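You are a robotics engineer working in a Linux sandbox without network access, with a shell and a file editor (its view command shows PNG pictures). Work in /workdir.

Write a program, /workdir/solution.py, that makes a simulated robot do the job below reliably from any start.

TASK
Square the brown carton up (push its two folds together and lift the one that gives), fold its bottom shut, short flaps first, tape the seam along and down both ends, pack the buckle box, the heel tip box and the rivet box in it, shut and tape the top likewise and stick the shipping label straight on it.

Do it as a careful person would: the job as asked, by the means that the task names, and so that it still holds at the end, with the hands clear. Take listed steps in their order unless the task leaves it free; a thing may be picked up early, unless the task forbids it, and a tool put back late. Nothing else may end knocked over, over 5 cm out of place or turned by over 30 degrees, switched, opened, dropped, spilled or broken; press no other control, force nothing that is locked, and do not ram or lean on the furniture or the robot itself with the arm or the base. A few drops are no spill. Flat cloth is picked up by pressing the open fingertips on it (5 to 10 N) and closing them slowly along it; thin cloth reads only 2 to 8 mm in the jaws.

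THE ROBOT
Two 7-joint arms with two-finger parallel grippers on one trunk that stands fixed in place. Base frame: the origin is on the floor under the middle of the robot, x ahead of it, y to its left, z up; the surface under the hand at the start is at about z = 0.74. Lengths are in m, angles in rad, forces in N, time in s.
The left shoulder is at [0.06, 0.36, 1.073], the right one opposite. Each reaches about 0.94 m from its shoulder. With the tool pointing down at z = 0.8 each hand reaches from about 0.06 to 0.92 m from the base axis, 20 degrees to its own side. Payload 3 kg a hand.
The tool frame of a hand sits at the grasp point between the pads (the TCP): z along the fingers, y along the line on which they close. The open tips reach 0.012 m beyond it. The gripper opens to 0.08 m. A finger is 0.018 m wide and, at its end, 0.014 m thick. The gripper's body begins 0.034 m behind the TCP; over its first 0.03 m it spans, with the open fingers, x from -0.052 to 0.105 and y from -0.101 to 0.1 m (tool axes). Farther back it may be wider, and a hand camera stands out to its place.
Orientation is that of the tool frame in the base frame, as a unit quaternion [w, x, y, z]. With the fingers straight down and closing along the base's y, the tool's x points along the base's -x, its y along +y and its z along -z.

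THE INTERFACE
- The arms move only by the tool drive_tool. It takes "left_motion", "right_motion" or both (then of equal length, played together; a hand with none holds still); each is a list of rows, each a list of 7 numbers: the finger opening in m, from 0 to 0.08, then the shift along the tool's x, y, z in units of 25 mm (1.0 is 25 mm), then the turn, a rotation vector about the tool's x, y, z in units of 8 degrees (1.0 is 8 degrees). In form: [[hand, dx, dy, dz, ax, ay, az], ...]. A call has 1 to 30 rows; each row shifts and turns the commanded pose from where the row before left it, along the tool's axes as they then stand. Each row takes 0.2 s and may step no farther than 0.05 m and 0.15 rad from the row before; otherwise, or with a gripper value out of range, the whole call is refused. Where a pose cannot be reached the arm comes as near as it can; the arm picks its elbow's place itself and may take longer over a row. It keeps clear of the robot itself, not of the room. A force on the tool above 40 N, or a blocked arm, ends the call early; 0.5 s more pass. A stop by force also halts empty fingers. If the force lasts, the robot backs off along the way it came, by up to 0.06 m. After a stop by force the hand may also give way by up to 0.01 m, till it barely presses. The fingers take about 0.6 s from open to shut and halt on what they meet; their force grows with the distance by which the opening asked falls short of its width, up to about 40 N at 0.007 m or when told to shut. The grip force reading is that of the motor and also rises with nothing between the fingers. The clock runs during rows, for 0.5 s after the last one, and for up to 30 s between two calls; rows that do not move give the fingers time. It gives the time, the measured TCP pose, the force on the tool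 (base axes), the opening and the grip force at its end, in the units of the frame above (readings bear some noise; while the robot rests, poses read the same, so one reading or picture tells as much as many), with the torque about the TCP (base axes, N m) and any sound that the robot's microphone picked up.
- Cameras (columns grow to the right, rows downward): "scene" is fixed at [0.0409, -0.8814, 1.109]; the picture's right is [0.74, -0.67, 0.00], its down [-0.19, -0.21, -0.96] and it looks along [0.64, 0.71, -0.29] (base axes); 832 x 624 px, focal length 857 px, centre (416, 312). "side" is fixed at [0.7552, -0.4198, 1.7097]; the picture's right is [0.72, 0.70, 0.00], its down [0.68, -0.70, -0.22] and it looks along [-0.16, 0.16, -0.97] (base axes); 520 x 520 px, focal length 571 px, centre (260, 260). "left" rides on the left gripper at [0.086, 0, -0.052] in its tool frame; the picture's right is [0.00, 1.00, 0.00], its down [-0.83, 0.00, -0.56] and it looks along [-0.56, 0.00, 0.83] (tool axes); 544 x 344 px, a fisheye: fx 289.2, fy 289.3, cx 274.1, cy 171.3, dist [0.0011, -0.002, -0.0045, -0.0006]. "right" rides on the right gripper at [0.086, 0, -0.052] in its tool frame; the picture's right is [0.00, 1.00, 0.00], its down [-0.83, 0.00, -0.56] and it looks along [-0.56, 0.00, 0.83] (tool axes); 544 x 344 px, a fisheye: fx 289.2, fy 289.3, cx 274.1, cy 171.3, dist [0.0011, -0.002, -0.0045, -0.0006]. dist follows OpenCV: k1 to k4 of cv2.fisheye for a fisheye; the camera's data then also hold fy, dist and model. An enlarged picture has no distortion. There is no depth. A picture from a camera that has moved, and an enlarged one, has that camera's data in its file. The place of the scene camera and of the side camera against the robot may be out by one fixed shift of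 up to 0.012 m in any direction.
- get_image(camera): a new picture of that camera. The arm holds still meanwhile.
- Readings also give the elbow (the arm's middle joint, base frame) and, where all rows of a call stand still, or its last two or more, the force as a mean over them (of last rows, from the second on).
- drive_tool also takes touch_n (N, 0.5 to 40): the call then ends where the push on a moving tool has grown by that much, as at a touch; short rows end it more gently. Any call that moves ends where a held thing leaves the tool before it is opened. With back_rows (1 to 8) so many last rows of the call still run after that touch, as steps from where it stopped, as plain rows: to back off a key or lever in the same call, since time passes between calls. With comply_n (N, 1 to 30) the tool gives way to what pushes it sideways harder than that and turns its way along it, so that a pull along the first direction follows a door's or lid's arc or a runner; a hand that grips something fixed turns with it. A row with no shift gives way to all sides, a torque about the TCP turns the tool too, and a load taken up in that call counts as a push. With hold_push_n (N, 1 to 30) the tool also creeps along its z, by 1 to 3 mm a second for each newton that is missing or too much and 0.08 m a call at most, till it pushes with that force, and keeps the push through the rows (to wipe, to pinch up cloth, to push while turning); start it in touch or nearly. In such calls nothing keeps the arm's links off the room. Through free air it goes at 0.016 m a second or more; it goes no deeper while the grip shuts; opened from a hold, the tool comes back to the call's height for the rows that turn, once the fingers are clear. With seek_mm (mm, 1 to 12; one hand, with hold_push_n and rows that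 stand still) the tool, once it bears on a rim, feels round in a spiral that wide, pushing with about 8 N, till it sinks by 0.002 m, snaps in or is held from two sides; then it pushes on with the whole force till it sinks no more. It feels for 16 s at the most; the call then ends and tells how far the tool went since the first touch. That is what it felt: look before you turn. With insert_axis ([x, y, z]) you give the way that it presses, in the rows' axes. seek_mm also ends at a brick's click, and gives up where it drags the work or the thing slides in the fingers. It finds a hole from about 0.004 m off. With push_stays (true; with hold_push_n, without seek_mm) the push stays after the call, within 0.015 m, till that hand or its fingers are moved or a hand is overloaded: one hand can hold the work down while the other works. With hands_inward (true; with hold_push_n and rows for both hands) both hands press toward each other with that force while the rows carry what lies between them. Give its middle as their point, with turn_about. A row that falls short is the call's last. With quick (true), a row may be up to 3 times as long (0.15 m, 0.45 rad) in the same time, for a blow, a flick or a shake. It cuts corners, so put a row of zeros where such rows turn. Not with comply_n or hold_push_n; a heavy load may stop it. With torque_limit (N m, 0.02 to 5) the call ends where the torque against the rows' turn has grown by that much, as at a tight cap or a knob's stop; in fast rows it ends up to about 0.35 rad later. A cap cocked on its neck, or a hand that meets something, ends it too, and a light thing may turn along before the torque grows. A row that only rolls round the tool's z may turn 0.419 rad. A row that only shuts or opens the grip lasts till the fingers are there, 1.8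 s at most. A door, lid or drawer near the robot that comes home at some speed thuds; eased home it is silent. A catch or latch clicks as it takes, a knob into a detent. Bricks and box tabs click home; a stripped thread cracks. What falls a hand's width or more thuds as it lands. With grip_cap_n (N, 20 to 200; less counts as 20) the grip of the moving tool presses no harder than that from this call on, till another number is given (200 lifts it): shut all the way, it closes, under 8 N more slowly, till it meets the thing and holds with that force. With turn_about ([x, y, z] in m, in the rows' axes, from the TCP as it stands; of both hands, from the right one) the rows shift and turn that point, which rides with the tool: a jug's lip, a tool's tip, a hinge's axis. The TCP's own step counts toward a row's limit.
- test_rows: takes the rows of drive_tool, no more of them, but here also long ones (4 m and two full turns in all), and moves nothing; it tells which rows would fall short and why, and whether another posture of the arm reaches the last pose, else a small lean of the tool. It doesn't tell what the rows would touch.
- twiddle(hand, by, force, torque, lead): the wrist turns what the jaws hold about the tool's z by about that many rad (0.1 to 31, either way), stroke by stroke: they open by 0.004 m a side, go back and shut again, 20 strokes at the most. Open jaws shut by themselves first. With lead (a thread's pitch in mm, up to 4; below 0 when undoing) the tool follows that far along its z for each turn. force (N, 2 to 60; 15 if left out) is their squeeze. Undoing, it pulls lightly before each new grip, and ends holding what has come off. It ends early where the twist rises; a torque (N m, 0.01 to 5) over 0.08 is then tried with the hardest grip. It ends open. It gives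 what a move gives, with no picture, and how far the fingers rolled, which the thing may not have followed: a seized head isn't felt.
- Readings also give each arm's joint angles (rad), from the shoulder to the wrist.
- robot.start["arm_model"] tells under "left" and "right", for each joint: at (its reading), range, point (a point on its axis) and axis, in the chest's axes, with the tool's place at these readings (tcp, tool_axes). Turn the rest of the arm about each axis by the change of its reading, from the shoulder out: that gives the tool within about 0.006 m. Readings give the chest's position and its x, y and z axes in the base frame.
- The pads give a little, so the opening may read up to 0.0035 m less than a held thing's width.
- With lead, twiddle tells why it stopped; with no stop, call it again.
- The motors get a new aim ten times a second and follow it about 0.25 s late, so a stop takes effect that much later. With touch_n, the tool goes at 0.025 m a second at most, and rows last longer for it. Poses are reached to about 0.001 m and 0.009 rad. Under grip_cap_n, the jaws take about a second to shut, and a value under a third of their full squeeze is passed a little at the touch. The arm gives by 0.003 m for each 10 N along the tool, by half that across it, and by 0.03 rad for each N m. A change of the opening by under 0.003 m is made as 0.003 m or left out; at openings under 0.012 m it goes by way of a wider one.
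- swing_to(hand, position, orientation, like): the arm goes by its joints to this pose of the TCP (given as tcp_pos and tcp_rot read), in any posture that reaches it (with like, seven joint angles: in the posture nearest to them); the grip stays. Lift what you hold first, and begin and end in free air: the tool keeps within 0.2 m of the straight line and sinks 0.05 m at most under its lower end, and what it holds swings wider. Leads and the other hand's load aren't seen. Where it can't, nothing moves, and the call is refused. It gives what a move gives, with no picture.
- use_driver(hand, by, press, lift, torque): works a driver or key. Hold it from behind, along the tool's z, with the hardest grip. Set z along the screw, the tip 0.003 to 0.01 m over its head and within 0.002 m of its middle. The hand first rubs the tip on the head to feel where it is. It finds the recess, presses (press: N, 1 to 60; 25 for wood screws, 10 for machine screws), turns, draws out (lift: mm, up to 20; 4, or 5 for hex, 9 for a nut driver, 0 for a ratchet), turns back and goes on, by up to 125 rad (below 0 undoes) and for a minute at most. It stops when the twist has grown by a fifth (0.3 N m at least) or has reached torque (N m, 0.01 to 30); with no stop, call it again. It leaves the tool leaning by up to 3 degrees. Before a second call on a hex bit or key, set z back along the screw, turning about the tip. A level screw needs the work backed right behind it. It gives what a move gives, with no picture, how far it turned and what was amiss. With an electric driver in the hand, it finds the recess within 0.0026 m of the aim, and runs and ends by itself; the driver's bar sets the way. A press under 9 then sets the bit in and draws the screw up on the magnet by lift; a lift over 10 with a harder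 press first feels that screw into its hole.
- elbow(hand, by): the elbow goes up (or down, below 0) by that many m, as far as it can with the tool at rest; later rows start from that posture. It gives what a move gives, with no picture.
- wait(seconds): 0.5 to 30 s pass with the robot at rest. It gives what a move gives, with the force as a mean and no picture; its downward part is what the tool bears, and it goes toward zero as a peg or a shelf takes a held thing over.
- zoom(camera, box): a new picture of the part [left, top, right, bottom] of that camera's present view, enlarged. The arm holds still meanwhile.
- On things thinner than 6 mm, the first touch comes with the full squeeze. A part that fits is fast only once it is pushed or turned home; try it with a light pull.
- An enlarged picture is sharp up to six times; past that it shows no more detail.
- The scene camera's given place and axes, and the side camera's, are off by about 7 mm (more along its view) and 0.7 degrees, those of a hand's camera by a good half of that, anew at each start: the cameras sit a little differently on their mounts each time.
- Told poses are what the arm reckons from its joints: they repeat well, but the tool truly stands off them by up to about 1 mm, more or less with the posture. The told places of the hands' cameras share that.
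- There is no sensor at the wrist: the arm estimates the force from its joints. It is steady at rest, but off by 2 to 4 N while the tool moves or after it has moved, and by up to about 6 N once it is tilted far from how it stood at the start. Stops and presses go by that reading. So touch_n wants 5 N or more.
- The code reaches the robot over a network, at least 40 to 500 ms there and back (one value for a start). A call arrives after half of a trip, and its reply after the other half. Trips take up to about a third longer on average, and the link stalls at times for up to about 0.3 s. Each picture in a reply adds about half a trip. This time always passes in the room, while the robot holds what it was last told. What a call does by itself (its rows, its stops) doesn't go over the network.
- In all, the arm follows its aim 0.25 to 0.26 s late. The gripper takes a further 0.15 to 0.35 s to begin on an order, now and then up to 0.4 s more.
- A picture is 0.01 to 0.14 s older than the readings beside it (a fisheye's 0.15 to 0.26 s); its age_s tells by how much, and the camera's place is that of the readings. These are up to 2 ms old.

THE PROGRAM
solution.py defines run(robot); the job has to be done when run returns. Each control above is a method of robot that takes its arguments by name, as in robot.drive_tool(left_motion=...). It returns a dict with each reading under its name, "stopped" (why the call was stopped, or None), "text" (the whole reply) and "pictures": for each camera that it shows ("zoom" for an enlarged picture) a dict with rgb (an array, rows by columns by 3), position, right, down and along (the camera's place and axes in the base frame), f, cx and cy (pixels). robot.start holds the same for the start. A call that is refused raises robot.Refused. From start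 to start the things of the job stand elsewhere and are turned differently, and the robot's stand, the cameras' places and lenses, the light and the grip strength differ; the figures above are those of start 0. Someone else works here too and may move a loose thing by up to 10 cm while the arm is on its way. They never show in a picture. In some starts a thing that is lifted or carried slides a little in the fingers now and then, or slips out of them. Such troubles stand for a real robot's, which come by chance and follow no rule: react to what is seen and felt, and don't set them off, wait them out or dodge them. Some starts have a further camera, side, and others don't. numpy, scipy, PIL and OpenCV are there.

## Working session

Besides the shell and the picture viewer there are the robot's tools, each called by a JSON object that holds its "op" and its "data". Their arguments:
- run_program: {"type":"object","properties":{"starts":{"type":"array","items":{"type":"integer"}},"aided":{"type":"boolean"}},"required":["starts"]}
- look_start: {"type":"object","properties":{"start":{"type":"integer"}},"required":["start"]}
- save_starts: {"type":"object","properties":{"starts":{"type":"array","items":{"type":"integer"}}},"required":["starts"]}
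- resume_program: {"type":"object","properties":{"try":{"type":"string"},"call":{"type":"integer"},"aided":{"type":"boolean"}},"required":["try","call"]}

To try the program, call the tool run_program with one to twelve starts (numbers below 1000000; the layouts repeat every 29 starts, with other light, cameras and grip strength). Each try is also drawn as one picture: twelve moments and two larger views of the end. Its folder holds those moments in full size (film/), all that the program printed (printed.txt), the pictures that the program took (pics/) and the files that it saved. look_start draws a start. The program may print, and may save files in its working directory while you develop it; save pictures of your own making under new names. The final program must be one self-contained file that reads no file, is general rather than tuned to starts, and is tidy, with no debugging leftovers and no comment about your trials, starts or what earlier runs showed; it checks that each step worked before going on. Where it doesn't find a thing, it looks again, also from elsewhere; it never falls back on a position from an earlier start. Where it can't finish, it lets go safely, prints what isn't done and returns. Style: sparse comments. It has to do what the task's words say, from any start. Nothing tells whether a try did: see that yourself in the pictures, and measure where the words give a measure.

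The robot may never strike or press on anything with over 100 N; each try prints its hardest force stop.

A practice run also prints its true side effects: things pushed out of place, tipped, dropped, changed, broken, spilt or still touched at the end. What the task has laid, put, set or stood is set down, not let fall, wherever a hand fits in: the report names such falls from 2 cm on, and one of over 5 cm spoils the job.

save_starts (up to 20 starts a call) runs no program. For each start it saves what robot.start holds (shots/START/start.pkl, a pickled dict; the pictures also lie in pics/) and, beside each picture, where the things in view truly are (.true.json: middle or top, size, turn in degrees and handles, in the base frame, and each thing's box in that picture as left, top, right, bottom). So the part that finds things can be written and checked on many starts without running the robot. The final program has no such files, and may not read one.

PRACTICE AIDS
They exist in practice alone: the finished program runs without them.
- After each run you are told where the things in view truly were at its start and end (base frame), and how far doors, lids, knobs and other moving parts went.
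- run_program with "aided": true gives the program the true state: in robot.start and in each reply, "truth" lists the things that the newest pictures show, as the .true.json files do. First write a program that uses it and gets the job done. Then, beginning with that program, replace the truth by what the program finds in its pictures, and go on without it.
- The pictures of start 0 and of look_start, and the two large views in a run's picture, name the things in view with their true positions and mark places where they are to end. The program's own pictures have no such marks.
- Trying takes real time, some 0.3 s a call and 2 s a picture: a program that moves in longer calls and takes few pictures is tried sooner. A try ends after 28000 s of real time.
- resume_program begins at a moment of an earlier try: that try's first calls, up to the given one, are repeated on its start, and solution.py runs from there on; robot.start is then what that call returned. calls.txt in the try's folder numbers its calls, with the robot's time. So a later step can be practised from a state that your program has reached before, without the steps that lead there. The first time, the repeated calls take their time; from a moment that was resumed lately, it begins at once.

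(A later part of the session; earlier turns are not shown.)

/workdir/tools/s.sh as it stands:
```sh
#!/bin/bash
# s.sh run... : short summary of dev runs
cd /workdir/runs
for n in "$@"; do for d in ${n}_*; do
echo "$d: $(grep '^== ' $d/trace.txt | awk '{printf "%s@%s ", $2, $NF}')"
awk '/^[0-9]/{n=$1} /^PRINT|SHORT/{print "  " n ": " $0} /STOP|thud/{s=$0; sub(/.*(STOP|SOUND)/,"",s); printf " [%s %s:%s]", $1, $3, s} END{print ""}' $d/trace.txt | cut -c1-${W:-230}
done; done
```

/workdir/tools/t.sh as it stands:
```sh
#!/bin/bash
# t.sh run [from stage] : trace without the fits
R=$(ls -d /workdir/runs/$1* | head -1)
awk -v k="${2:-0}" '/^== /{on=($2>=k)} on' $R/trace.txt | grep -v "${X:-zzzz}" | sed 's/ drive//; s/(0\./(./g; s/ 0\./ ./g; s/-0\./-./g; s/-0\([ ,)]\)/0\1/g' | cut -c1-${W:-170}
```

{"op": "run_program", "data": {"starts": [21,24,1,3,8,6,9,10], "aided": true}}

```text
start 21: the program ran to its end; ended at 341 s after 170 calls; force stops 0; side effects: none; picture: runs/069_start21/film.png
truly, at the start (base frame, m): brown carton middle [0.63, -0.336, 0.742], turned -71.0 degrees; buckle box middle [0.618, 0.05, 0.766], turned -8.0 degrees; brown carton inside top [0.59, -0.35, 0.818], turned -71.0 degrees; heel tip box middle [0.606, -0.037, 0.767], turned -8.0 degrees; rivet box middle [0.595, -0.121, 0.764], turned -8.0 degrees; shipping label middle [0.78, -0.049, 0.815], turned -105.0 degrees; order board middle [0.597, -0.033, 0.744], turned -98.0 degrees; brown carton left bottom flap middle [0.542, -0.334, 0.748], turned to 0.0 degrees (shut 90.0, open 0.0); brown carton front bottom flap middle [0.548, -0.364, 0.742], turned to 0.0 degrees (shut 90.0, open 0.0); brown carton back bottom flap middle [0.596, -0.506, 0.751], turned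 to 0.0 degrees (shut 90.0, open 0.0); brown carton right bottom flap middle [0.609, -0.533, 0.744], turned to -0.0 degrees (shut 90.0, open 0.0); brown carton left wall middle [0.62, -0.308, 0.748], turned to 2.0 degrees (shut 90.0, open 0.0); brown carton back wall middle [0.678, -0.478, 0.751], turned to 178.0 degrees (shut 90.0, open 0.0); label feeder middle [0.816, -0.06, 0.777], turned -105.0 degrees; brown carton right wall middle [0.687, -0.507, 0.744], turned to 2.0 degrees (shut 90.0, open 0.0); brown carton left top flap middle [0.698, -0.281, 0.748], turned to 0.0 degrees (shut 90.0, open 0.0)
truly, at the end (base frame, m): brown carton middle [0.579, -0.34, 0.864], turned 0.0 degrees; buckle box middle [0.618, 0.05, 0.766], turned -8.0 degrees; brown carton inside top [0.579, -0.263, 0.906], turned 0.0 degrees; heel tip box middle [0.606, -0.037, 0.767], turned -8.0 degrees; rivet box middle [0.595, -0.121, 0.764], turned -8.0 degrees; shipping label middle [0.78, -0.049, 0.815], turned -105.0 degrees; brown carton back bottom flap middle [0.579, -0.217, 0.935], turned to 52.5 degrees (shut 90.0, open 0.0); brown carton front bottom flap middle [0.579, -0.31, 0.935], turned to 52.3 degrees (shut 90.0, open 0.0); brown carton left bottom flap middle [0.51, -0.263, 0.91], turned to 87.2 degrees (shut 90.0, open 0.0); brown carton back wall middle [0.579, -0.186, 0.864], turned to 90.1 degrees (shut 90.0, open 0.0); brown carton right bottom flap middle [0.648, -0.263, 0.91], turned to 87.2 degrees (shut 90.0, open 0.0); brown carton left wall middle [0.472, -0.263, 0.864], turned to 89.9 degrees (shut 90.0, open 0.0); brown carton right wall middle [0.686, -0.263, 0.864], turned to 89.9 degrees (shut 90.0, open 0.0); brown carton back top flap middle [0.579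, -0.187, 0.778], turned to 1.7 degrees (shut 90.0, open 0.0); brown carton front top flap middle [0.579, -0.34, 0.778], turned to 0.5 degrees (shut 90.0, open 0.0); brown carton left top flap middle [0.472, -0.263, 0.782], turned to 0.0 degrees (shut 90.0, open 0.0)
truly, parts that move: brown carton left bottom flap turns from 90 (shut) to 0 (open) degrees: 0 at the start, 0 to 107.6 on the way, 87.2 at the end; brown carton front bottom flap turns from 90 (shut) to 0 (open) degrees: 0 at the start, -0.5 to 90.3 on the way, 52.3 at the end; brown carton back bottom flap turns from 90 (shut) to 0 (open) degrees: 0 at the start, -2 to 90.3 on the way, 52.5 at the end; brown carton right bottom flap turns from 90 (shut) to 0 (open) degrees: -0 at the start, -0 to 114.2 on the way, 87.2 at the end; brown carton left wall turns from 90 (shut) to 0 (open) degrees: 2 at the start, 2 to 134.4 on the way, 89.9 at the end; brown carton back wall turns from 90 (shut) to 0 (open) degrees: 178 at the start, 45.6 to 178 on the way, 90.1 at the end; brown carton right wall turns from 90 (shut) to 0 (open) degrees: 2 at the start, 2 to 134.4 on the way, 89.9 at the end; brown carton left top flap turns from 90 (shut) to 0 (open) degrees: 0 at the start, 0 to 0 on the way, 0 at the end
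Trying again: a held thing slipped out
Trying again: the tape gun was not found
Trying again: the tape gun was not found
FAILED 4 tape_shut: Trouble('the tape would not stick') at tape_shut:1385

start 24: the program ran to its end; ended at 379 s after 167 calls; force stops 0; side effects: none; picture: runs/069_start24/film.png
truly, at the start (base frame, m): brown carton middle [0.644, -0.294, 0.742], turned -56.0 degrees; buckle box middle [0.589, 0.022, 0.766], turned 169.0 degrees; brown carton inside top [0.61, -0.318, 0.818], turned -56.0 degrees; heel tip box middle [0.607, 0.109, 0.767], turned 169.0 degrees; rivet box middle [0.623, 0.191, 0.764], turned 169.0 degrees; shipping label middle [0.777, -0.017, 0.815], turned -112.0 degrees; brown carton left bottom flap middle [0.559, -0.316, 0.748], turned to 0.0 degrees (shut 90.0, open 0.0); brown carton front bottom flap middle [0.573, -0.343, 0.742], turned to 0.0 degrees (shut 90.0, open 0.0); brown carton left wall middle [0.627, -0.27, 0.748], turned to 2.0 degrees (shut 90.0, open 0.0); brown carton back bottom flap middle [0.658, -0.467, 0.751], turned to 0.0 degrees (shut 90.0, open 0.0); brown carton left top flap middle [0.695, -0.223, 0.748], turned to 0.0 degrees (shut 90.0, open 0.0); brown carton front top flap middle [0.716, -0.246, 0.742], turned to 0.0 degrees (shut 90.0, open 0.0); order board middle [0.616, 0.104, 0.744], turned 79.0 degrees; brown carton right bottom flap middle [0.678, -0.49, 0.744], turned to -0.0 degrees (shut 90.0, open 0.0); brown carton back wall middle [0.729, -0.418, 0.751], turned to 178.0 degrees (shut 90.0, open 0.0); brown carton right wall middle [0.746, -0.443, 0.744], turned to 2.0 degrees (shut 90.0, open 0.0)
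truly, at the end (base frame, m): buckle box middle [0.589, 0.022, 0.766], turned 169.0 degrees; brown carton inside top [-0.088, -0.562, 0.078], turned 75.0 degrees; heel tip box middle [0.607, 0.109, 0.767], turned 169.0 degrees; rivet box middle [0.623, 0.191, 0.764], turned 169.0 degrees; shipping label middle [0.777, -0.017, 0.815], turned -112.0 degrees; label feeder middle [0.812, -0.031, 0.777], turned -112.0 degrees; order board middle [0.616, 0.104, 0.744], turned 79.0 degrees
truly, parts that move: brown carton left bottom flap turns from 90 (shut) to 0 (open) degrees: 0 at the start, 0 to 111.3 on the way, 90 at the end; brown carton front bottom flap turns from 90 (shut) to 0 (open) degrees: 0 at the start, -0.6 to 90.3 on the way, 90.3 at the end; brown carton left wall turns from 90 (shut) to 0 (open) degrees: 2 at the start, 2 to 134.6 on the way, 89.6 at the end; brown carton back bottom flap turns from 90 (shut) to 0 (open) degrees: 0 at the start, -2 to 90.3 on the way, 90.3 at the end; brown carton left top flap turns from 90 (shut) to 0 (open) degrees: 0 at the start, 0 to 0 on the way, 0 at the end; brown carton front top flap turns from 90 (shut) to 0 (open) degrees: 0 at the start, 0 to 1.3 on the way, 0.9 at the end; brown carton right bottom flap turns from 90 (shut) to 0 (open) degrees: -0 at the start, -0 to 111.2 on the way, 90 at the end; brown carton back wall turns from 90 (shut) to 0 (open) degrees: 178 at the start, 45.4 to 178 on the way, 90.4 at the end
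Trying again: the carton is not where it was seen
FAILED 4 tape_shut: Trouble('the carton was not found') at tape_shut:1380 fold_flaps:1249 find_carton:1176

start 1: the program ran to its end; ended at 411 s after 202 calls; force stops 0; side effects: none; picture: runs/069_start1/film.png
truly, at the start (base frame, m): brown carton middle [0.535, -0.223, 0.742], turned -100.0 degrees; buckle box middle [0.441, -0.003, 0.766], turned 143.0 degrees; brown carton inside top [0.493, -0.216, 0.818], turned -100.0 degrees; heel tip box middle [0.494, 0.066, 0.767], turned 143.0 degrees; rivet box middle [0.545, 0.133, 0.764], turned 143.0 degrees; shipping label middle [0.678, 0.031, 0.815], turned -88.0 degrees; order board middle [0.5, 0.058, 0.744], turned 53.0 degrees; label feeder middle [0.716, 0.032, 0.777], turned -88.0 degrees; brown carton back wall middle [0.509, -0.371, 0.751], turned to 178.0 degrees (shut 90.0, open 0.0); brown carton left wall middle [0.54, -0.193, 0.748], turned to 2.0 degrees (shut 90.0, open 0.0); brown carton back top flap middle [0.594, -0.386, 0.751], turned to 0.0 degrees (shut 90.0, open 0.0); brown carton left top flap middle [0.621, -0.208, 0.748], turned to 0.0 degrees (shut 90.0, open 0.0); brown carton front top flap middle [0.62, -0.238, 0.742], turned to 0.0 degrees (shut 90.0, open 0.0); brown carton back bottom flap middle [0.424, -0.356, 0.751], turned to 0.0 degrees (shut 90.0, open 0.0); brown carton left bottom flap middle [0.459, -0.179, 0.748], turned to 0.0 degrees (shut 90.0, open 0.0); brown carton front bottom flap middle [0.45, -0.208, 0.742], turned to 0.0 degrees (shut 90.0, open 0.0)
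truly, at the end (base frame, m): brown carton middle [0.692, -0.231, 0.79], turned 174.0 degrees; buckle box middle [0.469, 0.012, 0.766], turned 151.0 degrees; brown carton inside top [0.7, -0.154, 0.748], turned 174.0 degrees; heel tip box middle [0.511, 0.089, 0.767], turned 151.0 degrees; rivet box middle [0.551, 0.163, 0.764], turned 151.0 degrees; shipping label middle [0.678, 0.031, 0.815], turned -88.0 degrees; brown carton right top flap middle [0.594, -0.143, 0.872], turned to 1.1 degrees (shut 90.0, open 0.0); brown carton right wall middle [0.594, -0.143, 0.79], turned to 90.1 degrees (shut 90.0, open 0.0); brown carton front top flap middle [0.692, -0.23, 0.876], turned to 0.7 degrees (shut 90.0, open 0.0); brown carton back top flap middle [0.708, -0.079, 0.876], turned to 1.1 degrees (shut 90.0, open 0.0); order board middle [0.518, 0.082, 0.744], turned 62.0 degrees; brown carton right bottom flap middle [0.632, -0.147, 0.746], turned to 89.9 degrees (shut 90.0, open 0.0); brown carton back wall middle [0.708, -0.078, 0.79], turned to 89.9 degrees (shut 90.0, open 0.0); red tape gun middle [0.528, -0.58, 0.769], turned -2.0 degrees
truly, parts that move: brown carton back wall turns from 90 (shut) to 0 (open) degrees: 178 at the start, 45.4 to 178 on the way, 89.9 at the end; brown carton left wall turns from 90 (shut) to 0 (open) degrees: 2 at the start, 2 to 134.6 on the way, 90.1 at the end; brown carton back top flap turns from 90 (shut) to 0 (open) degrees: 0 at the start, 0 to 1.3 on the way, 1.1 at the end; brown carton left top flap turns from 90 (shut) to 0 (open) degrees: 0 at the start, 0 to 0 on the way, 0 at the end; brown carton front top flap turns from 90 (shut) to 0 (open) degrees: 0 at the start, 0 to 2.1 on the way, 0.7 at the end; brown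 carton back bottom flap turns from 90 (shut) to 0 (open) degrees: 0 at the start, -2.1 to 90.3 on the way, 90.2 at the end; brown carton left bottom flap turns from 90 (shut) to 0 (open) degrees: 0 at the start, 0 to 105.8 on the way, 89.9 at the end; brown carton front bottom flap turns from 90 (shut) to 0 (open) degrees: 0 at the start, -0.6 to 90.3 on the way, 90.2 at the end
Trying again: an arm fell short
Trying again: an arm fell short
FAILED 5 turn_over: Trouble('the carton lies in a way that it cannot be taken from') at turn_over:1148 g:1597 posture:1113

start 3: the program ran to its end; ended at 835 s after 389 calls; force stops 0; side effects: none; picture: runs/069_start3/film.png
truly, at the start (base frame, m): brown carton middle [0.605, -0.227, 0.742], turned -106.0 degrees; buckle box middle [0.603, 0.116, 0.766], turned -35.0 degrees; brown carton inside top [0.565, -0.216, 0.818], turned -106.0 degrees; heel tip box middle [0.552, 0.044, 0.767], turned -35.0 degrees; rivet box middle [0.504, -0.025, 0.764], turned -35.0 degrees; shipping label middle [0.728, -0.001, 0.815], turned -101.0 degrees; brown carton back bottom flap middle [0.482, -0.348, 0.751], turned to 0.0 degrees (shut 90.0, open 0.0); brown carton right bottom flap middle [0.477, -0.378, 0.744], turned to -0.0 degrees (shut 90.0, open 0.0); brown carton back wall middle [0.565, -0.371, 0.751], turned to 178.0 degrees (shut 90.0, open 0.0); brown carton front bottom flap middle [0.522, -0.204, 0.742], turned to 0.0 degrees (shut 90.0, open 0.0); brown carton left bottom flap middle [0.534, -0.176, 0.748], turned to 0.0 degrees (shut 90.0, open 0.0); brown carton left wall middle [0.613, -0.198, 0.748], turned to 2.0 degrees (shut 90.0, open 0.0); brown carton back top flap middle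 [0.648, -0.395, 0.751], turned to 0.0 degrees (shut 90.0, open 0.0); brown carton front top flap middle [0.688, -0.25, 0.742], turned to 0.0 degrees (shut 90.0, open 0.0); brown carton left top flap middle [0.693, -0.22, 0.748], turned to 0.0 degrees (shut 90.0, open 0.0); order board middle [0.546, 0.052, 0.744], turned -125.0 degrees
truly, at the end (base frame, m): brown carton middle [0.594, -0.273, 0.79], turned -170.0 degrees; buckle box middle [0.577, -0.201, 0.761], turned 101.0 degrees; brown carton inside top [0.58, -0.197, 0.748], turned -170.0 degrees; heel tip box middle [0.638, -0.189, 0.766], turned 99.0 degrees; rivet box middle [0.529, -0.211, 0.763], turned 102.0 degrees; shipping label middle [0.577, -0.159, 0.84], turned -80.0 degrees; brown carton back top flap middle [0.573, -0.159, 0.838], turned to 90.3 degrees (shut 90.0, open 0.0); red tape gun middle [0.57, -0.614, 0.769], turned 4.0 degrees; brown carton right top flap middle [0.512, -0.209, 0.834], turned to 90.0 degrees (shut 90.0, open 0.0); brown carton back wall middle [0.566, -0.122, 0.79], turned to 90.4 degrees (shut 90.0, open 0.0); brown carton left top flap middle [0.648, -0.185, 0.834], turned to 90.0 degrees (shut 90.0, open 0.0); brown carton front top flap middle [0.587, -0.235, 0.838], turned to 90.2 degrees (shut 90.0, open 0.0); brown carton right wall middle [0.475, -0.216, 0.79], turned to 89.6 degrees (shut 90.0, open 0.0); brown carton left wall middle [0.685, -0.178, 0.79], turned to 89.6 degrees (shut 90.0, open 0.0); brown carton back bottom flap middle [0.573, -0.159, 0.742], turned to 90.0 degrees (shut 90.0, open 0.0); order board middle [0.546, 0.052, 0.744], turned -125.0 degrees
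truly, parts that move: brown carton back bottom flap turns from 90 (shut) to 0 (open) degrees: 0 at the start, -2.1 to 90.3 on the way, 90 at the end; brown carton right bottom flap turns from 90 (shut) to 0 (open) degrees: -0 at the start, -0 to 112.2 on the way, 89.7 at the end; brown carton back wall turns from 90 (shut) to 0 (open) degrees: 178 at the start, 45.6 to 178 on the way, 90.4 at the end; brown carton front bottom flap turns from 90 (shut) to 0 (open) degrees: 0 at the start, -0.9 to 90.3 on the way, 90 at the end; brown carton left bottom flap turns from 90 (shut) to 0 (open) degrees: 0 at the start, 0 to 109.3 on the way, 89.7 at the end; brown carton left wall turns from 90 (shut) to 0 (open) degrees: 2 at the start, 2 to 134.4 on the way, 89.6 at the end; brown carton back top flap turns from 90 (shut) to 0 (open) degrees: 0 at the start, -0.1 to 90.3 on the way, 90.3 at the end; brown carton front top flap turns from 90 (shut) to 0 (open) degrees: 0 at the start, -0.3 to 90.3 on the way, 90.2 at the end

start 8: the program ran to its end; ended at 904 s after 444 calls; force stops 0; side effects: none; picture: runs/069_start8/film.png
truly, at the start (base frame, m): brown carton middle [0.533, -0.328, 0.742], turned -98.0 degrees; buckle box middle [0.458, 0.1, 0.766], turned 17.0 degrees; brown carton inside top [0.492, -0.322, 0.818], turned -98.0 degrees; heel tip box middle [0.484, 0.016, 0.767], turned 17.0 degrees; rivet box middle [0.508, -0.064, 0.764], turned 17.0 degrees; shipping label middle [0.646, -0.057, 0.815], turned -92.0 degrees; brown carton back wall middle [0.514, -0.476, 0.751], turned to 178.0 degrees (shut 90.0, open 0.0); label feeder middle [0.684, -0.058, 0.777], turned -92.0 degrees; brown carton back bottom flap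 middle [0.428, -0.465, 0.751], turned to 0.0 degrees (shut 90.0, open 0.0); brown carton front bottom flap middle [0.448, -0.316, 0.742], turned to 0.0 degrees (shut 90.0, open 0.0); brown carton left wall middle [0.537, -0.298, 0.748], turned to 2.0 degrees (shut 90.0, open 0.0); brown carton left bottom flap middle [0.456, -0.287, 0.748], turned to 0.0 degrees (shut 90.0, open 0.0); brown carton right wall middle [0.51, -0.506, 0.744], turned to 2.0 degrees (shut 90.0, open 0.0); brown carton right bottom flap middle [0.428, -0.495, 0.744], turned to -0.0 degrees (shut 90.0, open 0.0); order board middle [0.473, 0.016, 0.744], turned -73.0 degrees; brown carton back top flap middle [0.599, -0.488, 0.751], turned to 0.0 degrees (shut 90.0, open 0.0)
truly, at the end (base frame, m): brown carton middle [0.577, -0.318, 0.79], turned -174.0 degrees; buckle box middle [0.568, -0.24, 0.761], turned -84.0 degrees; brown carton inside top [0.569, -0.242, 0.748], turned -174.0 degrees; heel tip box middle [0.622, -0.234, 0.766], turned -83.0 degrees; rivet box middle [0.515, -0.247, 0.763], turned -84.0 degrees; shipping label middle [0.562, -0.203, 0.84], turned -84.0 degrees; brown carton back top flap middle [0.565, -0.204, 0.838], turned to 90.3 degrees (shut 90.0, open 0.0); brown carton right top flap middle [0.501, -0.249, 0.834], turned to 90.0 degrees (shut 90.0, open 0.0); red tape gun middle [0.498, -0.663, 0.769], turned -25.0 degrees; brown carton back wall middle [0.56, -0.166, 0.79], turned to 90.3 degrees (shut 90.0, open 0.0); brown carton left top flap middle [0.637, -0.235, 0.834], turned to 90.0 degrees (shut 90.0, open 0.0); brown carton front top flap middle [0.573, -0.28, 0.838], turned to 90.2 degrees (shut 90.0, open 0.0); brown carton right wall middle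 [0.463, -0.253, 0.79], turned to 89.7 degrees (shut 90.0, open 0.0); label feeder middle [0.684, -0.058, 0.777], turned -92.0 degrees; brown carton back bottom flap middle [0.565, -0.204, 0.742], turned to 90.0 degrees (shut 90.0, open 0.0); brown carton left wall middle [0.675, -0.23, 0.79], turned to 89.7 degrees (shut 90.0, open 0.0)
truly, parts that move: brown carton back wall turns from 90 (shut) to 0 (open) degrees: 178 at the start, 45.3 to 178 on the way, 90.3 at the end; brown carton back bottom flap turns from 90 (shut) to 0 (open) degrees: 0 at the start, -2 to 90.3 on the way, 90 at the end; brown carton front bottom flap turns from 90 (shut) to 0 (open) degrees: 0 at the start, -0.6 to 90.3 on the way, 90 at the end; brown carton left wall turns from 90 (shut) to 0 (open) degrees: 2 at the start, 2 to 134.7 on the way, 89.7 at the end; brown carton left bottom flap turns from 90 (shut) to 0 (open) degrees: 0 at the start, 0 to 108.6 on the way, 89.7 at the end; brown carton right wall turns from 90 (shut) to 0 (open) degrees: 2 at the start, 2 to 134.7 on the way, 89.7 at the end; brown carton right bottom flap turns from 90 (shut) to 0 (open) degrees: -0 at the start, -0 to 112 on the way, 89.7 at the end; brown carton back top flap turns from 90 (shut) to 0 (open) degrees: 0 at the start, -0.2 to 90.3 on the way, 90.3 at the end
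Trying again: the carton is not where it was seen

start 6: the program ran to its end; ended at 439 s after 204 calls; force stops 0; side effects: none; picture: runs/069_start6/film.png
truly, at the start (base frame, m): brown carton middle [0.592, -0.236, 0.742], turned -72.0 degrees; buckle box middle [0.472, 0.104, 0.766], turned 123.0 degrees; brown carton inside top [0.552, -0.249, 0.818], turned -72.0 degrees; heel tip box middle [0.546, 0.152, 0.767], turned 123.0 degrees; rivet box middle [0.616, 0.198, 0.764], turned 123.0 degrees; shipping label middle [0.743, 0.025, 0.815], turned -97.0 degrees; order board middle [0.549, 0.142, 0.744], turned 33.0 degrees; brown carton left bottom flap middle [0.504, -0.232, 0.748], turned to 0.0 degrees (shut 90.0, open 0.0); brown carton front bottom flap middle [0.51, -0.262, 0.742], turned to 0.0 degrees (shut 90.0, open 0.0); brown carton left wall middle [0.583, -0.208, 0.748], turned to 2.0 degrees (shut 90.0, open 0.0); brown carton back bottom flap middle [0.555, -0.405, 0.751], turned to 0.0 degrees (shut 90.0, open 0.0); brown carton right bottom flap middle [0.568, -0.433, 0.744], turned to -0.0 degrees (shut 90.0, open 0.0); brown carton back wall middle [0.637, -0.379, 0.751], turned to 178.0 degrees (shut 90.0, open 0.0); brown carton left top flap middle [0.662, -0.183, 0.748], turned to 0.0 degrees (shut 90.0, open 0.0); label feeder middle [0.781, 0.02, 0.777], turned -97.0 degrees; brown carton front top flap middle [0.674, -0.21, 0.742], turned to 0.0 degrees (shut 90.0, open 0.0)
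truly, at the end (base frame, m): buckle box middle [0.472, 0.104, 0.766], turned 123.0 degrees; heel tip box middle [0.546, 0.152, 0.767], turned 123.0 degrees; rivet box middle [0.616, 0.198, 0.764], turned 123.0 degrees; shipping label middle [0.743, 0.025, 0.815], turned -97.0 degrees; label feeder middle [0.781, 0.02, 0.777], turned -97.0 degrees; order board middle [0.549, 0.142, 0.744], turned 33.0 degrees
truly, parts that move: brown carton left bottom flap turns from 90 (shut) to 0 (open) degrees: 0 at the start, 0 to 108.4 on the way, 90 at the end; brown carton front bottom flap turns from 90 (shut) to 0 (open) degrees: 0 at the start, -0.5 to 90.3 on the way, 90.3 at the end; brown carton left wall turns from 90 (shut) to 0 (open) degrees: 2 at the start, 2 to 134.4 on the way, 89.8 at the end; brown carton back bottom flap turns from 90 (shut) to 0 (open) degrees: 0 at the start, -2.2 to 90.3 on the way, 90.3 at the end; brown carton right bottom flap turns from 90 (shut) to 0 (open) degrees: -0 at the start, -0 to 113 on the way, 90 at the end; brown carton back wall turns from 90 (shut) to 0 (open) degrees: 178 at the start, 45.6 to 178 on the way, 90.2 at the end; brown carton left top flap turns from 90 (shut) to 0 (open) degrees: 0 at the start, 0 to 0 on the way, 0 at the end; brown carton front top flap turns from 90 (shut) to 0 (open) degrees: 0 at the start, 0 to 2.8 on the way, 2.5 at the end
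Trying again: the carton is not where it was seen
Trying again: the carton is not where it was seen
FAILED 4 tape_shut: Trouble('the carton was not found') at tape_shut:1380 fold_flaps:1249 find_carton:1176

start 9: the program ran to its end; ended at 782 s after 392 calls; force stops 0; side effects: none; picture: runs/069_start9/film.png
truly, at the start (base frame, m): brown carton middle [0.681, -0.133, 0.742], turned -86.0 degrees; buckle box middle [0.687, 0.121, 0.766], turned -139.0 degrees; brown carton inside top [0.639, -0.136, 0.818], turned -86.0 degrees; heel tip box middle [0.63, 0.188, 0.767], turned -139.0 degrees; rivet box middle [0.575, 0.251, 0.764], turned -139.0 degrees; shipping label middle [0.835, 0.174, 0.815], turned -102.0 degrees; brown carton back bottom flap middle [0.605, -0.289, 0.751], turned to 0.0 degrees (shut 90.0, open 0.0); brown carton front bottom flap middle [0.595, -0.139, 0.742], turned to 0.0 degrees (shut 90.0, open 0.0); brown carton back wall middle [0.691, -0.283, 0.751], turned to 178.0 degrees (shut 90.0, open 0.0); brown carton right bottom flap middle [0.611, -0.319, 0.744], turned to -0.0 degrees (shut 90.0, open 0.0); brown carton left bottom flap middle [0.596, -0.109, 0.748], turned to 0.0 degrees (shut 90.0, open 0.0); brown carton right wall middle [0.694, -0.313, 0.744], turned to 2.0 degrees (shut 90.0, open 0.0); brown carton left wall middle [0.679, -0.103, 0.748], turned to 2.0 degrees (shut 90.0, open 0.0); order board middle [0.64, 0.192, 0.744], turned 131.0 degrees; brown carton back top flap middle [0.777, -0.277, 0.751], turned to 0.0 degrees (shut 90.0, open 0.0); brown carton front top flap middle [0.767, -0.127, 0.742], turned to 0.0 degrees (shut 90.0, open 0.0)
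truly, at the end (base frame, m): brown carton middle [0.626, -0.244, 0.79], turned -167.0 degrees; buckle box middle [0.614, -0.168, 0.761], turned 103.0 degrees; brown carton inside top [0.61, -0.169, 0.748], turned -167.0 degrees; heel tip box middle [0.665, -0.156, 0.766], turned 103.0 degrees; rivet box middle [0.549, -0.183, 0.763], turned 103.0 degrees; shipping label middle [0.602, -0.13, 0.84], turned -78.0 degrees; brown carton back top flap middle [0.6, -0.131, 0.838], turned to 90.3 degrees (shut 90.0, open 0.0); red tape gun middle [0.709, -0.497, 0.769], turned 21.0 degrees; brown carton right top flap middle [0.542, -0.184, 0.834], turned to 90.0 degrees (shut 90.0, open 0.0); brown carton back wall middle [0.592, -0.094, 0.79], turned to 90.5 degrees (shut 90.0, open 0.0); brown carton left top flap middle [0.676, -0.154, 0.834], turned to 90.0 degrees (shut 90.0, open 0.0); brown carton front top flap middle [0.618, -0.207, 0.838], turned to 90.2 degrees (shut 90.0, open 0.0); brown carton right wall middle [0.505, -0.192, 0.79], turned to 89.5 degrees (shut 90.0, open 0.0); brown carton left wall middle [0.713, -0.146, 0.79], turned to 89.5 degrees (shut 90.0, open 0.0); brown carton back bottom flap middle [0.6, -0.131, 0.742], turned to 90.0 degrees (shut 90.0, open 0.0); brown carton left bottom flap middle [0.676, -0.154, 0.745], turned to 89.7 degrees (shut 90.0, open 0.0)
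truly, parts that move: brown carton back bottom flap turns from 90 (shut) to 0 (open) degrees: 0 at the start, -2 to 90.3 on the way, 90 at the end; brown carton front bottom flap turns from 90 (shut) to 0 (open) degrees: 0 at the start, -0.6 to 90.3 on the way, 90 at the end; brown carton back wall turns from 90 (shut) to 0 (open) degrees: 178 at the start, 45.3 to 178 on the way, 90.5 at the end; brown carton right bottom flap turns from 90 (shut) to 0 (open) degrees: -0 at the start, -0 to 110.3 on the way, 89.7 at the end; brown carton left bottom flap turns from 90 (shut) to 0 (open) degrees: 0 at the start, 0 to 113.9 on the way, 89.7 at the end; brown carton right wall turns from 90 (shut) to 0 (open) degrees: 2 at the start, 2 to 134.7 on the way, 89.5 at the end; brown carton left wall turns from 90 (shut) to 0 (open) degrees: 2 at the start, 2 to 134.7 on the way, 89.5 at the end; brown carton back top flap turns from 90 (shut) to 0 (open) degrees: 0 at the start, -0.4 to 90.3 on the way, 90.3 at the end

start 10: the program ran to its end; ended at 344 s after 172 calls; force stops 0; side effects: none; picture: runs/069_start10/film.png
truly, at the start (base frame, m): brown carton middle [0.545, -0.255, 0.742], turned -90.0 degrees; buckle box middle [0.514, -0.026, 0.766], turned -170.0 degrees; brown carton inside top [0.502, -0.255, 0.818], turned -90.0 degrees; heel tip box middle [0.499, 0.06, 0.767], turned -170.0 degrees; rivet box middle [0.484, 0.143, 0.764], turned -170.0 degrees; shipping label middle [0.682, -0.01, 0.815], turned -90.0 degrees; order board middle [0.509, 0.059, 0.744], turned 100.0 degrees; brown carton back bottom flap middle [0.458, -0.405, 0.751], turned to 0.0 degrees (shut 90.0, open 0.0); brown carton right bottom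 flap middle [0.462, -0.435, 0.744], turned to -0.0 degrees (shut 90.0, open 0.0); label feeder middle [0.72, -0.01, 0.777], turned -90.0 degrees; brown carton front bottom flap middle [0.458, -0.255, 0.742], turned to 0.0 degrees (shut 90.0, open 0.0); brown carton back wall middle [0.545, -0.405, 0.751], turned to 178.0 degrees (shut 90.0, open 0.0); brown carton left bottom flap middle [0.462, -0.225, 0.748], turned to 0.0 degrees (shut 90.0, open 0.0); brown carton right wall middle [0.545, -0.435, 0.744], turned to 2.0 degrees (shut 90.0, open 0.0); brown carton left wall middle [0.545, -0.225, 0.748], turned to 2.0 degrees (shut 90.0, open 0.0); brown carton back top flap middle [0.631, -0.405, 0.751], turned to 0.0 degrees (shut 90.0, open 0.0)
truly, at the end (base frame, m): brown carton middle [0.399, -0.326, 0.864], turned 12.0 degrees; buckle box middle [0.514, -0.026, 0.766], turned -170.0 degrees; brown carton inside top [0.384, -0.251, 0.906], turned 12.0 degrees; heel tip box middle [0.499, 0.06, 0.767], turned -170.0 degrees; rivet box middle [0.484, 0.143, 0.764], turned -170.0 degrees; shipping label middle [0.682, -0.01, 0.815], turned -90.0 degrees; brown carton right bottom flap middle [0.451, -0.236, 0.908], turned to 89.7 degrees (shut 90.0, open 0.0); brown carton front bottom flap middle [0.392, -0.288, 0.912], turned to 89.9 degrees (shut 90.0, open 0.0); brown carton right wall middle [0.489, -0.228, 0.864], turned to 89.5 degrees (shut 90.0, open 0.0); brown carton back bottom flap middle [0.377, -0.212, 0.912], turned to 89.9 degrees (shut 90.0, open 0.0); label feeder middle [0.72, -0.01, 0.777], turned -90.0 degrees; brown carton left bottom flap middle [0.317, -0.265, 0.908], turned to 89.7 degrees (shut 90.0, open 0.0); brown carton back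 wall middle [0.369, -0.175, 0.864], turned to 90.5 degrees (shut 90.0, open 0.0); brown carton right top flap middle [0.489, -0.229, 0.782], turned to 0.0 degrees (shut 90.0, open 0.0); brown carton front top flap middle [0.399, -0.325, 0.778], turned to 0.6 degrees (shut 90.0, open 0.0); order board middle [0.509, 0.059, 0.744], turned 100.0 degrees
truly, parts that move: brown carton back bottom flap turns from 90 (shut) to 0 (open) degrees: 0 at the start, -2 to 90.3 on the way, 89.9 at the end; brown carton right bottom flap turns from 90 (shut) to 0 (open) degrees: -0 at the start, -0 to 109.8 on the way, 89.7 at the end; brown carton front bottom flap turns from 90 (shut) to 0 (open) degrees: 0 at the start, -0.4 to 90.3 on the way, 89.9 at the end; brown carton back wall turns from 90 (shut) to 0 (open) degrees: 178 at the start, 45.3 to 178 on the way, 90.5 at the end; brown carton left bottom flap turns from 90 (shut) to 0 (open) degrees: 0 at the start, 0 to 113.3 on the way, 89.7 at the end; brown carton right wall turns from 90 (shut) to 0 (open) degrees: 2 at the start, 2 to 134.7 on the way, 89.5 at the end; brown carton left wall turns from 90 (shut) to 0 (open) degrees: 2 at the start, 2 to 134.7 on the way, 89.5 at the end; brown carton back top flap turns from 90 (shut) to 0 (open) degrees: 0 at the start, 0 to 0.9 on the way, 0.9 at the end
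Trying again: the carton is not where it was seen
FAILED 4 tape_shut: Trouble('the carton was not found') at tape_shut:1380 fold_flaps:1249 find_carton:1176
```

```bash
cd /workdir; tools/s.sh 069; X='rise:\|fit ' W=175 tools/t.sh 069_start10 4 | sed -n '20,62p'
```

```text
069_start1: 0@0 1@6 2@54 3@76 4@116 5@172 end@202 
 [71 upend:1075: row 4 (left hand): the force on the tool changed by as much as was ask]  179:    SHORT left h: row 16 (row 16: joint 2, 7 at its end (1 is at the shoulder); short by 0.007 m and 0.14 rad)[[-0.634, 1.735, 1.269, 2.
  179: PRINT Trying again: an arm fell short
  190:    SHORT left h: row 20 (row 20: joint 2, 7 at its end (1 is at the shoulder); short by 0.003 m and 0.017 rad)[[-0.688, 1.723, 1.248, 2.382, -0.798, -0.232, 2.018]]
  190: PRINT Trying again: an arm fell short
  194:    SHORT left h: row 15 (row 15: joint 5, 6 at its end (1 is at the shoulder); short by 0.002 m and 0.07 rad)[[-0.555, 0.637, 1.573, 1.904, 2.855, -0.574, 1.288]]
  197:    SHORT left h: row 1 (row 1: joint 5, 6 at its end (1 is at the shoulder); short by 0.004 m and 0.07 rad)[[-0.559, 0.595, 1.573, 1.913, 2.878, -0.574, 1.354]]
  200:    SHORT left h: row 1 (row 1: joint 5, 6 at its end (1 is at the shoulder); short by 0.006 m and 0.087 rad)[[-0.562, 0.588, 1.576, 1.916, 2.878, -0.569, 1.365]]
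  200: PRINT FAILED 5 turn_over: Trouble('the carton lies in a way that it cannot be taken from') at turn_over:1148 g:1597 posture:1113

069_start10: 0@0 1@6 2@54 3@76 4@116 end@172 
 [71 upend:1075: row 4 (left hand): the force on the tool changed by as much as was ask]  153: PRINT Trying again: the carton is not where it was seen
  170: PRINT FAILED 4 tape_shut: Trouble('the carton was not found') at tape_shut:1380 fold_flaps:1249 find_carton:1176

069_start21: 0@0 1@6 2@45 3@67 4@107 end@170 
  111:    SHORT left h: row 10 (row 10: the arm is stretched; short by 0.008 m and 0.07 rad)[[0.899, 1.018, 0.126, 0.466, -0.106, 1.658, 0.955]]
 [127 straighten_gun:1297: heard: thud]  127: PRINT Trying again: a held thing slipped out
  134:    SHORT left h: row 9 (row 9: the arm is stretched; short by 0.005 m and 0.035 rad)[[0.918, 1.051, 0.072, 0.403, -0.061, 1.688, 0.918]]
  145: PRINT Trying again: the tape gun was not found
  163: PRINT Trying again: the tape gun was not found
  168: PRINT FAILED 4 tape_shut: Trouble('the tape would not stick') at tape_shut:1385

069_start24: 0@0 1@6 2@45 3@67 4@107 end@167 
 [138 tape_seam:1341: heard: snap, thud]  148: PRINT Trying again: the carton is not where it was seen
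  165: PRINT FAILED 4 tape_shut: Trouble('the carton was not found') at tape_shut:1380 fold_flaps:1249 find_carton:1176

069_start3: 0@0 1@6 2@54 3@76 4@116 5@173 6@194 7@268 8@308 9@363 10@387 end@389 
 [217 put_in:1430: heard: thud] [239 put_in:1430: heard: thud] [261 put_in:1430: heard: thud]
069_start6: 0@0 1@6 2@37 3@59 4@99 end@204 
  136: PRINT Trying again: the carton is not where it was seen
 [178 tape_seam:1342: heard: thud, thud]  185: PRINT Trying again: the carton is not where it was seen
  202: PRINT FAILED 4 tape_shut: Trouble('the carton was not found') at tape_shut:1380 fold_flaps:1249 find_carton:1176

069_start8: 0@0 1@6 2@54 3@76 4@116 5@225 6@246 7@318 8@358 9@418 10@442 end@444 
  154: PRINT Trying again: the carton is not where it was seen
 [267 put_in:1430: heard: thud] [289 put_in:1430: heard: thud] [311 put_in:1430: heard: thud]
069_start9: 0@0 1@6 2@54 3@69 4@109 5@169 6@191 7@271 8@311 9@367 10@390 end@392 
 [212 put_in:1430: heard: thud] [242 put_in:1430: heard: thud] [264 put_in:1430: heard: thud]
139 277s roll_onto_wall:1288 L(.526 -.214 .925) F(-2 -2 15) w34.4 R(.742 -.178 1.053) F(4 2 -8) w22.0 T-.12 G37 C(.600 -.286 .864) y11 t90 w90 B:90,90,90,90 T:0,,,0
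140 279s roll_onto_wall:1288 L(.526 -.214 .925) F(-2 -2 15) w34.4 R(.740 -.178 1.054) F(5 2 -8) w22.0 T-.39 G37 C(.600 -.286 .864) y11 t90 w90 B:90,90,90,90 T:0,,,0
141 283s tape_far_end:1317 L(.526 -.214 .925) F(-2 -2 15) w34.4 R(.732 -.179 1.109) F(11 3 0) w22.5 T-1.01 G37 C(.599 -.286 .864) y11 t90 w90 B:90,90,90,90 T:0,,,0 SOUND heard
142 285s tape_seam:1340 L(.526 -.214 .925) F(-2 -1 14) w34.4 R(.701 -.185 1.109) F(12 4 11) w27.3 T-1.35 G37 C(.599 -.286 .864) y11 t90 w90 B:90,90,90,90 T:0,,,0
143 288s tape_seam:1341 L(.490 -.018 .995) F(2 1 -1) w35.1 R(.698 -.185 1.099) F(2 1 -8) w22.0 T0.26 G37 C(.425 -.320 .864) y13 t90 w90 B:90,90,90,90 T:,0,,1 SOUND heard: snap
144 294s tape_seam:1342 R(.552 -.210 1.111) F(3 2 -8) w22.0 T0.26 G37 C(.425 -.320 .864) y13 t90 w90 B:90,90,90,90 T:,0,,1
145 301s tape_seam:1342 R(.412 -.234 1.081) F(6 1 -4) w22.0 T-.17 G37 C(.417 -.322 .864) y13 t90 w90 B:90,90,90,90 T:,,,1 SOUND heard: rip
146 303s tape_seam:1342 R(.382 -.239 1.068) F(4 2 -7) w22.0 T0.22 G38 C(.400 -.326 .864) y12 t90 w90 B:90,90,90,90 T:,,,1
147 307s tape_seam:1344 L(.585 -.157 .928) F(0 -1 -3) w0.0 R(.382 -.239 1.068) F(2 1 -8) w22.0 T0.23 G37 C(.399 -.326 .864) y12 t90 w90 B:90,90,90,90 T:,0,,
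148 307s bear:223 L(.586 -.157 .925) F(0 -1 -2) w0.0 R(.382 -.239 1.068) F(2 1 -8) w22.0 T0.23 G37 C(.399 -.326 .864) y12 t90 w90 B:90,90,90,90 T:,0,,
149 308s bear:223 L(.586 -.157 .922) F(0 -2 -3) w0.0 R(.382 -.239 1.068) F(2 2 -8) w22.0 T0.23 G38 C(.399 -.326 .864) y12 t90 w90 B:90,90,90,90 T:,0,,
150 309s bear:223 L(.586 -.157 .919) F(0 -1 -3) w0.0 R(.382 -.239 1.068) F(2 2 -8) w22.0 T0.23 G36 C(.399 -.326 .864) y12 t90 w90 B:90,90,90,90 T:,0,,
151 310s bear:223 L(.586 -.157 .916) F(-1 -1 -2) w0.0 R(.382 -.239 1.068) F(2 1 -8) w22.0 T0.24 G37 C(.399 -.326 .864) y12 t90 w90 B:90,90,90,90 T:,0,,
152 311s bear:223 L(.586 -.157 .913) F(-1 -1 -1) w0.0 R(.382 -.239 1.068) F(2 2 -8) w22.0 T0.23 G37 C(.399 -.326 .864) y12 t90 w90 B:90,90,90,90 T:,0,,
153 312s bear:223 L(.586 -.157 .910) F(-1 -1 -1) w0.0 R(.382 -.239 1.068) F(2 2 -8) w22.0 T0.24 G37 C(.399 -.326 .864) y12 t90 w90 B:90,90,90,90 T:,0,,
PRINT Trying again: the carton is not where it was seen
154 314s let_go:882 R(.382 -.239 1.168) F(1 2 -9) w22.0 T0.33 G37 C(.399 -.326 .864) y12 t90 w90 B:90,90,90,90 T:,0,,1 SOUND heard: snap
155 315s let_go:884 L(.586 -.157 .910) F(-1 0 -1) w20.0 R(.382 -.239 1.168) F(1 2 -9) w22.0 T0.33 G37 C(.399 -.326 .864) y12 t90 w90 B:90,90,90,90 T:,0,,1
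156 316s let_go:886 L(.584 -.147 .938) F(-1 -2 -2) w20.0 R(.382 -.239 1.168) F(1 2 -9) w22.0 T0.34 G37 C(.399 -.326 .864) y12 t90 w90 B:90,90,90,90 T:,0,,1
158 320s let_go:890 L(.468 .126 1.081) F(0 -2 -3) w20.0 R(.382 -.240 1.168) F(3 2 -8) w22.0 T0.42 G37 C(.399 -.326 .864) y12 t90 w90 B:90,90,90,90 T:,,,1
159 325s put_gun:849 R(.521 -.650 .790) F(-1 1 -4) w22.0 T0.21 G37 C(.399 -.326 .864) y12 t90 w90 B:,90,90,90 T:,0,1,
160 327s put_gun:850 R(.521 -.650 .770) F(0 1 -2) w22.0 T0.35 G37 C(.399 -.326 .864) y12 t90 w90 B:,90,90,90 T:,0,1,
161 328s put_gun:851 R(.521 -.650 .770) F(-1 0 1) w60.0 T0.03 G0 C(.399 -.326 .864) y12 t90 w90 B:,90,90,90 T:,0,1,
164 333s find_carton:1171 L(.535 -.071 1.118) F(0 0 -1) w79.9 R(.533 -.336 1.119) F(0 0 -1) w80.0 C(.399 -.326 .864) y12 t90 w90 B:90,90,90,90 T:,0,1,1
167 338s find_carton:1171 L(.436 -.085 1.165) F(1 0 -2) w79.9 R(.437 -.323 1.163) F(0 0 -1) w80.0 C(.399 -.326 .864) y12 t90 w90 B:90,90,90,90 T:,0,1,1
170 343s find_carton:1171 L(.612 -.039 1.148) F(1 0 -2) w79.9 R(.613 -.368 1.147) F(0 1 0) w80.0 C(.399 -.326 .864) y12 t90 w90 B:90,90,90,90 T:,0,1,
PRINT FAILED 4 tape_shut: Trouble('the carton was not found') at tape_shut:1380 fold_flaps:1249 find_carton:1176
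== end after call 172
```

```bash
cd /workdir && cat tools/r.sh; cat tools/inhand.py; for s in 10 24 6 8 3 9; do echo "-- $s"; grep -E "tape_far_end|roll_onto_wall|tape_seam:134[01]|straighten" runs/069_start$s/trace.txt | head -12 | sed -E 's/ drive//; s/L\([^)]*\) (F\([^)]*\)) w[0-9.]+/L\1/; s/ y[-0-9]+ t90.*T:[-0-9,]*//; s/0\././g' | awk '!/roll_onto/ {if(p)print p; p=""; print; next} {p=$0} END{if(p)print p}' | cut -c1-150 | head -7; done
```

```text
#!/bin/bash
# r.sh run stage : right-hand readings only
X='rise:' W=400 /workdir/tools/t.sh $1 $2 | sed 's/ L([^)]*) F([^)]*) w[0-9.]*//; s/ t90.*T:[0-9,]*//; s/ G[0-9]*//; s/SOUND heard://; s/^\([0-9]*\) [0-9]*s \([a-z_]\{1,6\}\)[a-z_]*:[0-9]*/\1 \2/'
# inhand.py run name hand : pose of a thing in the tool frame while held
import sys,pickle,glob,numpy as np
from scipy.spatial.transform import Rotation as Ro
name,hand=sys.argv[2],sys.argv[3]
for d in sorted(glob.glob('/workdir/runs/'+sys.argv[1]+'*')):
    out=[];last=None
    for n,w,T,H in pickle.load(open(d+'/things.pkl','rb')):
        k=[k for k in T if name in k]
        if not k or hand not in H: continue
        c,y,t=T[k[0]]; p,q,wd=H[hand]; R=Ro.from_quat([*q[1:],q[0]]).as_matrix(); v=R.T@(np.subtract(c,p))*1000
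        if np.linalg.norm(v)<90 and wd<0.056:
            if last is None or np.linalg.norm(v-last)>2.5: out.append(f"{n}{w[:4]}({v[0]:.0f},{v[1]:.0f},{v[2]:.0f})"); last=v
        else: last=None
    print(d.split('/')[-1],' '.join(out))
-- 10
135 267s straighten_gun:1297 LF(-2 -3 14) R(.742 -.394 1.128) F(2 1 -7) w22.0 T.25 G37 C(.599 -.286 .864)
136 271s straighten_gun:1297 LF(-2 -1 15) R(.726 -.298 1.152) F(2 1 -9) w22.0 T.11 G37 C(.599 -.286 .864)
137 274s tape_far_end:1313 LF(-2 -2 15) R(.747 -.175 1.054) F(2 1 -8) w22.0 T.17 G37 C(.600 -.286 .864)
140 279s roll_onto_wall:1288 LF(-2 -2 15) R(.740 -.178 1.054) F(5 2 -8) w22.0 T-.39 G37 C(.600 -.286 .864)
141 283s tape_far_end:1317 LF(-2 -2 15) R(.732 -.179 1.109) F(11 3 0) w22.5 T-1.01 G37 C(.599 -.286 .864) SOUND heard: rip, rip, rip
142 285s tape_seam:1340 LF(-2 -1 14) R(.701 -.185 1.109) F(12 4 11) w27.3 T-1.35 G37 C(.599 -.286 .864)
143 288s tape_seam:1341 LF(2 1 -1) R(.698 -.185 1.099) F(2 1 -8) w22.0 T.26 G37 C(.425 -.320 .864) SOUND heard: snap
-- 24
127 289s straighten_gun:1297 LF(1 0 16) R(.741 -.393 1.130) F(-1 -1 -1) w22.0 T.08 G24 C(.597 -.283 .864)
128 293s straighten_gun:1297 LF(1 1 16) R(.727 -.297 1.153) F(-0 1 -4) w22.0 T.34 G24 C(.597 -.282 .864)
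129 297s tape_far_end:1313 LF(2 0 16) R(.750 -.176 1.056) F(0 0 -2) w22.0 T.23 G24 C(.597 -.283 .864)
135 307s roll_onto_wall:1288 LF(1 0 16) R(.736 -.176 1.054) F(4 1 -3) w22.0 T-.45 G24 C(.597 -.283 .864)
136 311s tape_far_end:1317 LF(2 0 15) R(.728 -.178 1.108) F(6 2 6) w23.1 T-.55 G24 C(.596 -.283 .864) SOUND heard: rip, rip
137 313s tape_seam:1340 LF(0 1 16) R(.696 -.184 1.099) F(7 1 -1) w29.4 T-.96 G24 C(.596 -.284 .864) SOUND heard: rip
138 316s tape_seam:1341 LF(-1 -2 2) C(-.129 -.552 .002) y75 t0 B:,,, T:,,, SOUND heard: snap, thud
-- 6
116 250s straighten_gun:1297 LF(1 0 15) R(.748 -.359 1.152) F(-2 -1 -5) w22.1 T.35 G29 C(.598 -.250 .864)
117 255s straighten_gun:1297 LF(1 1 15) R(.728 -.261 1.151) F(-2 -1 -4) w22.1 T.23 G29 C(.598 -.250 .864)
118 258s tape_far_end:1313 LF(1 0 14) R(.745 -.138 1.055) F(-1 -2 -4) w22.1 T.34 G29 C(.598 -.250 .864)
123 266s roll_onto_wall:1288 LF(1 0 15) R(.736 -.140 1.053) F(2 -1 -3) w22.1 T-.36 G29 C(.598 -.250 .864) SOUND heard: rip
124 270s tape_far_end:1317 LF(1 0 14) R(.726 -.141 1.108) F(-1 -2 4) w22.1 T.45 G28 C(.598 -.250 .864) SOUND heard: rip, rip
125 272s tape_seam:1340 LF(2 0 14) R(.694 -.148 1.103) F(-0 -1 6) w22.1 T.55 G29 C(.598 -.250 .864) SOUND heard: rip, rip
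126 274s tape_seam:1341 LF(4 0 2) R(.694 -.148 1.103) F(-1 -2 6) w22.1 T.89 G30 C(.598 -.249 .864)
-- 8
135 270s straighten_gun:1297 LF(-1 -0 15) R(.714 -.445 1.130) F(-0 1 -6) w22.0 T.06 G40 C(.577 -.325 .864)
136 274s straighten_gun:1297 LF(-1 0 15) R(.704 -.348 1.153) F(0 4 -9) w22.0 T.06 G40 C(.577 -.325 .864)
137 278s tape_far_end:1313 LF(-0 -0 15) R(.733 -.227 1.056) F(-0 4 -7) w22.0 T.10 G40 C(.577 -.325 .864)
141 284s roll_onto_wall:1288 LF(-1 -0 15) R(.725 -.228 1.054) F(5 1 -6) w22.0 T-.43 G40 C(.577 -.325 .864)
142 288s tape_far_end:1317 LF(-1 1 16) R(.714 -.228 1.107) F(3 2 -2) w22.0 T.31 G40 C(.577 -.325 .864) SOUND heard: rip, rip, rip
143 290s tape_seam:1340 LF(-0 0 15) R(.682 -.231 1.103) F(3 4 4) w22.0 T.45 G40 C(.577 -.325 .864) SOUND heard: rip, rip
144 293s tape_seam:1341 LF(0 -0 -0) C(.576 -.325 .864)
-- 3
135 282s straighten_gun:1297 LF(-2 -1 15) R(.741 -.386 1.128) F(-2 -2 -5) w22.0 T.04 G40 C(.594 -.279 .864)
136 286s straighten_gun:1297 LF(-1 1 16) R(.724 -.291 1.151) F(-2 -2 -6) w22.0 T.11 G40 C(.594 -.279 .864)
137 289s tape_far_end:1313 LF(-2 -1 16) R(.744 -.168 1.054) F(-1 -3 -7) w22.0 T.21 G40 C(.594 -.279 .864)
141 296s roll_onto_wall:1288 LF(-2 -1 16) R(.734 -.170 1.054) F(3 -2 -5) w22.0 T-.49 G40 C(.594 -.279 .864)
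142 300s tape_far_end:1317 LF(-2 -1 16) R(.725 -.170 1.105) F(-1 -3 -2) w22.0 T.20 G40 C(.594 -.279 .864) SOUND heard: rip, rip
143 302s tape_seam:1340 LF(-2 -1 15) R(.693 -.176 1.101) F(1 -3 6) w22.0 T.70 G40 C(.594 -.279 .864) SOUND heard: rip, rip
144 306s tape_seam:1341 LF(1 1 -1) R(.693 -.176 1.101) F(-1 -2 6) w22.0 T.58 G40 C(.594 -.278 .864)
-- 9
129 256s straighten_gun:1297 LF(0 0 18) R(.776 -.354 1.081) F(1 -0 -4) w21.9 T-.04 G42 C(.629 -.255 .864)
130 260s straighten_gun:1297 LF(0 3 17) R(.759 -.266 1.152) F(1 1 -6) w21.9 T-.17 G42 C(.629 -.255 .864)
131 263s tape_far_end:1313 LF(0 1 16) R(.777 -.142 1.054) F(2 1 -4) w21.9 T-.07 G42 C(.629 -.255 .864)
135 269s roll_onto_wall:1288 LF(0 2 16) R(.767 -.143 1.053) F(5 2 -4) w21.9 T-.82 G42 C(.629 -.255 .864) SOUND heard: rip
136 273s tape_far_end:1317 LF(0 1 16) R(.757 -.145 1.106) F(2 1 -2) w21.9 T.14 G42 C(.629 -.255 .864) SOUND heard: rip, rip
137 275s tape_seam:1340 LF(0 2 16) R(.725 -.152 1.101) F(3 1 4) w21.9 T.36 G42 C(.629 -.255 .864) SOUND heard: rip
138 278s tape_seam:1341 LF(1 1 -0) R(.725 -.152 1.101) F(2 1 5) w21.9 T.47 G42 C(.629 -.255 .864)
```

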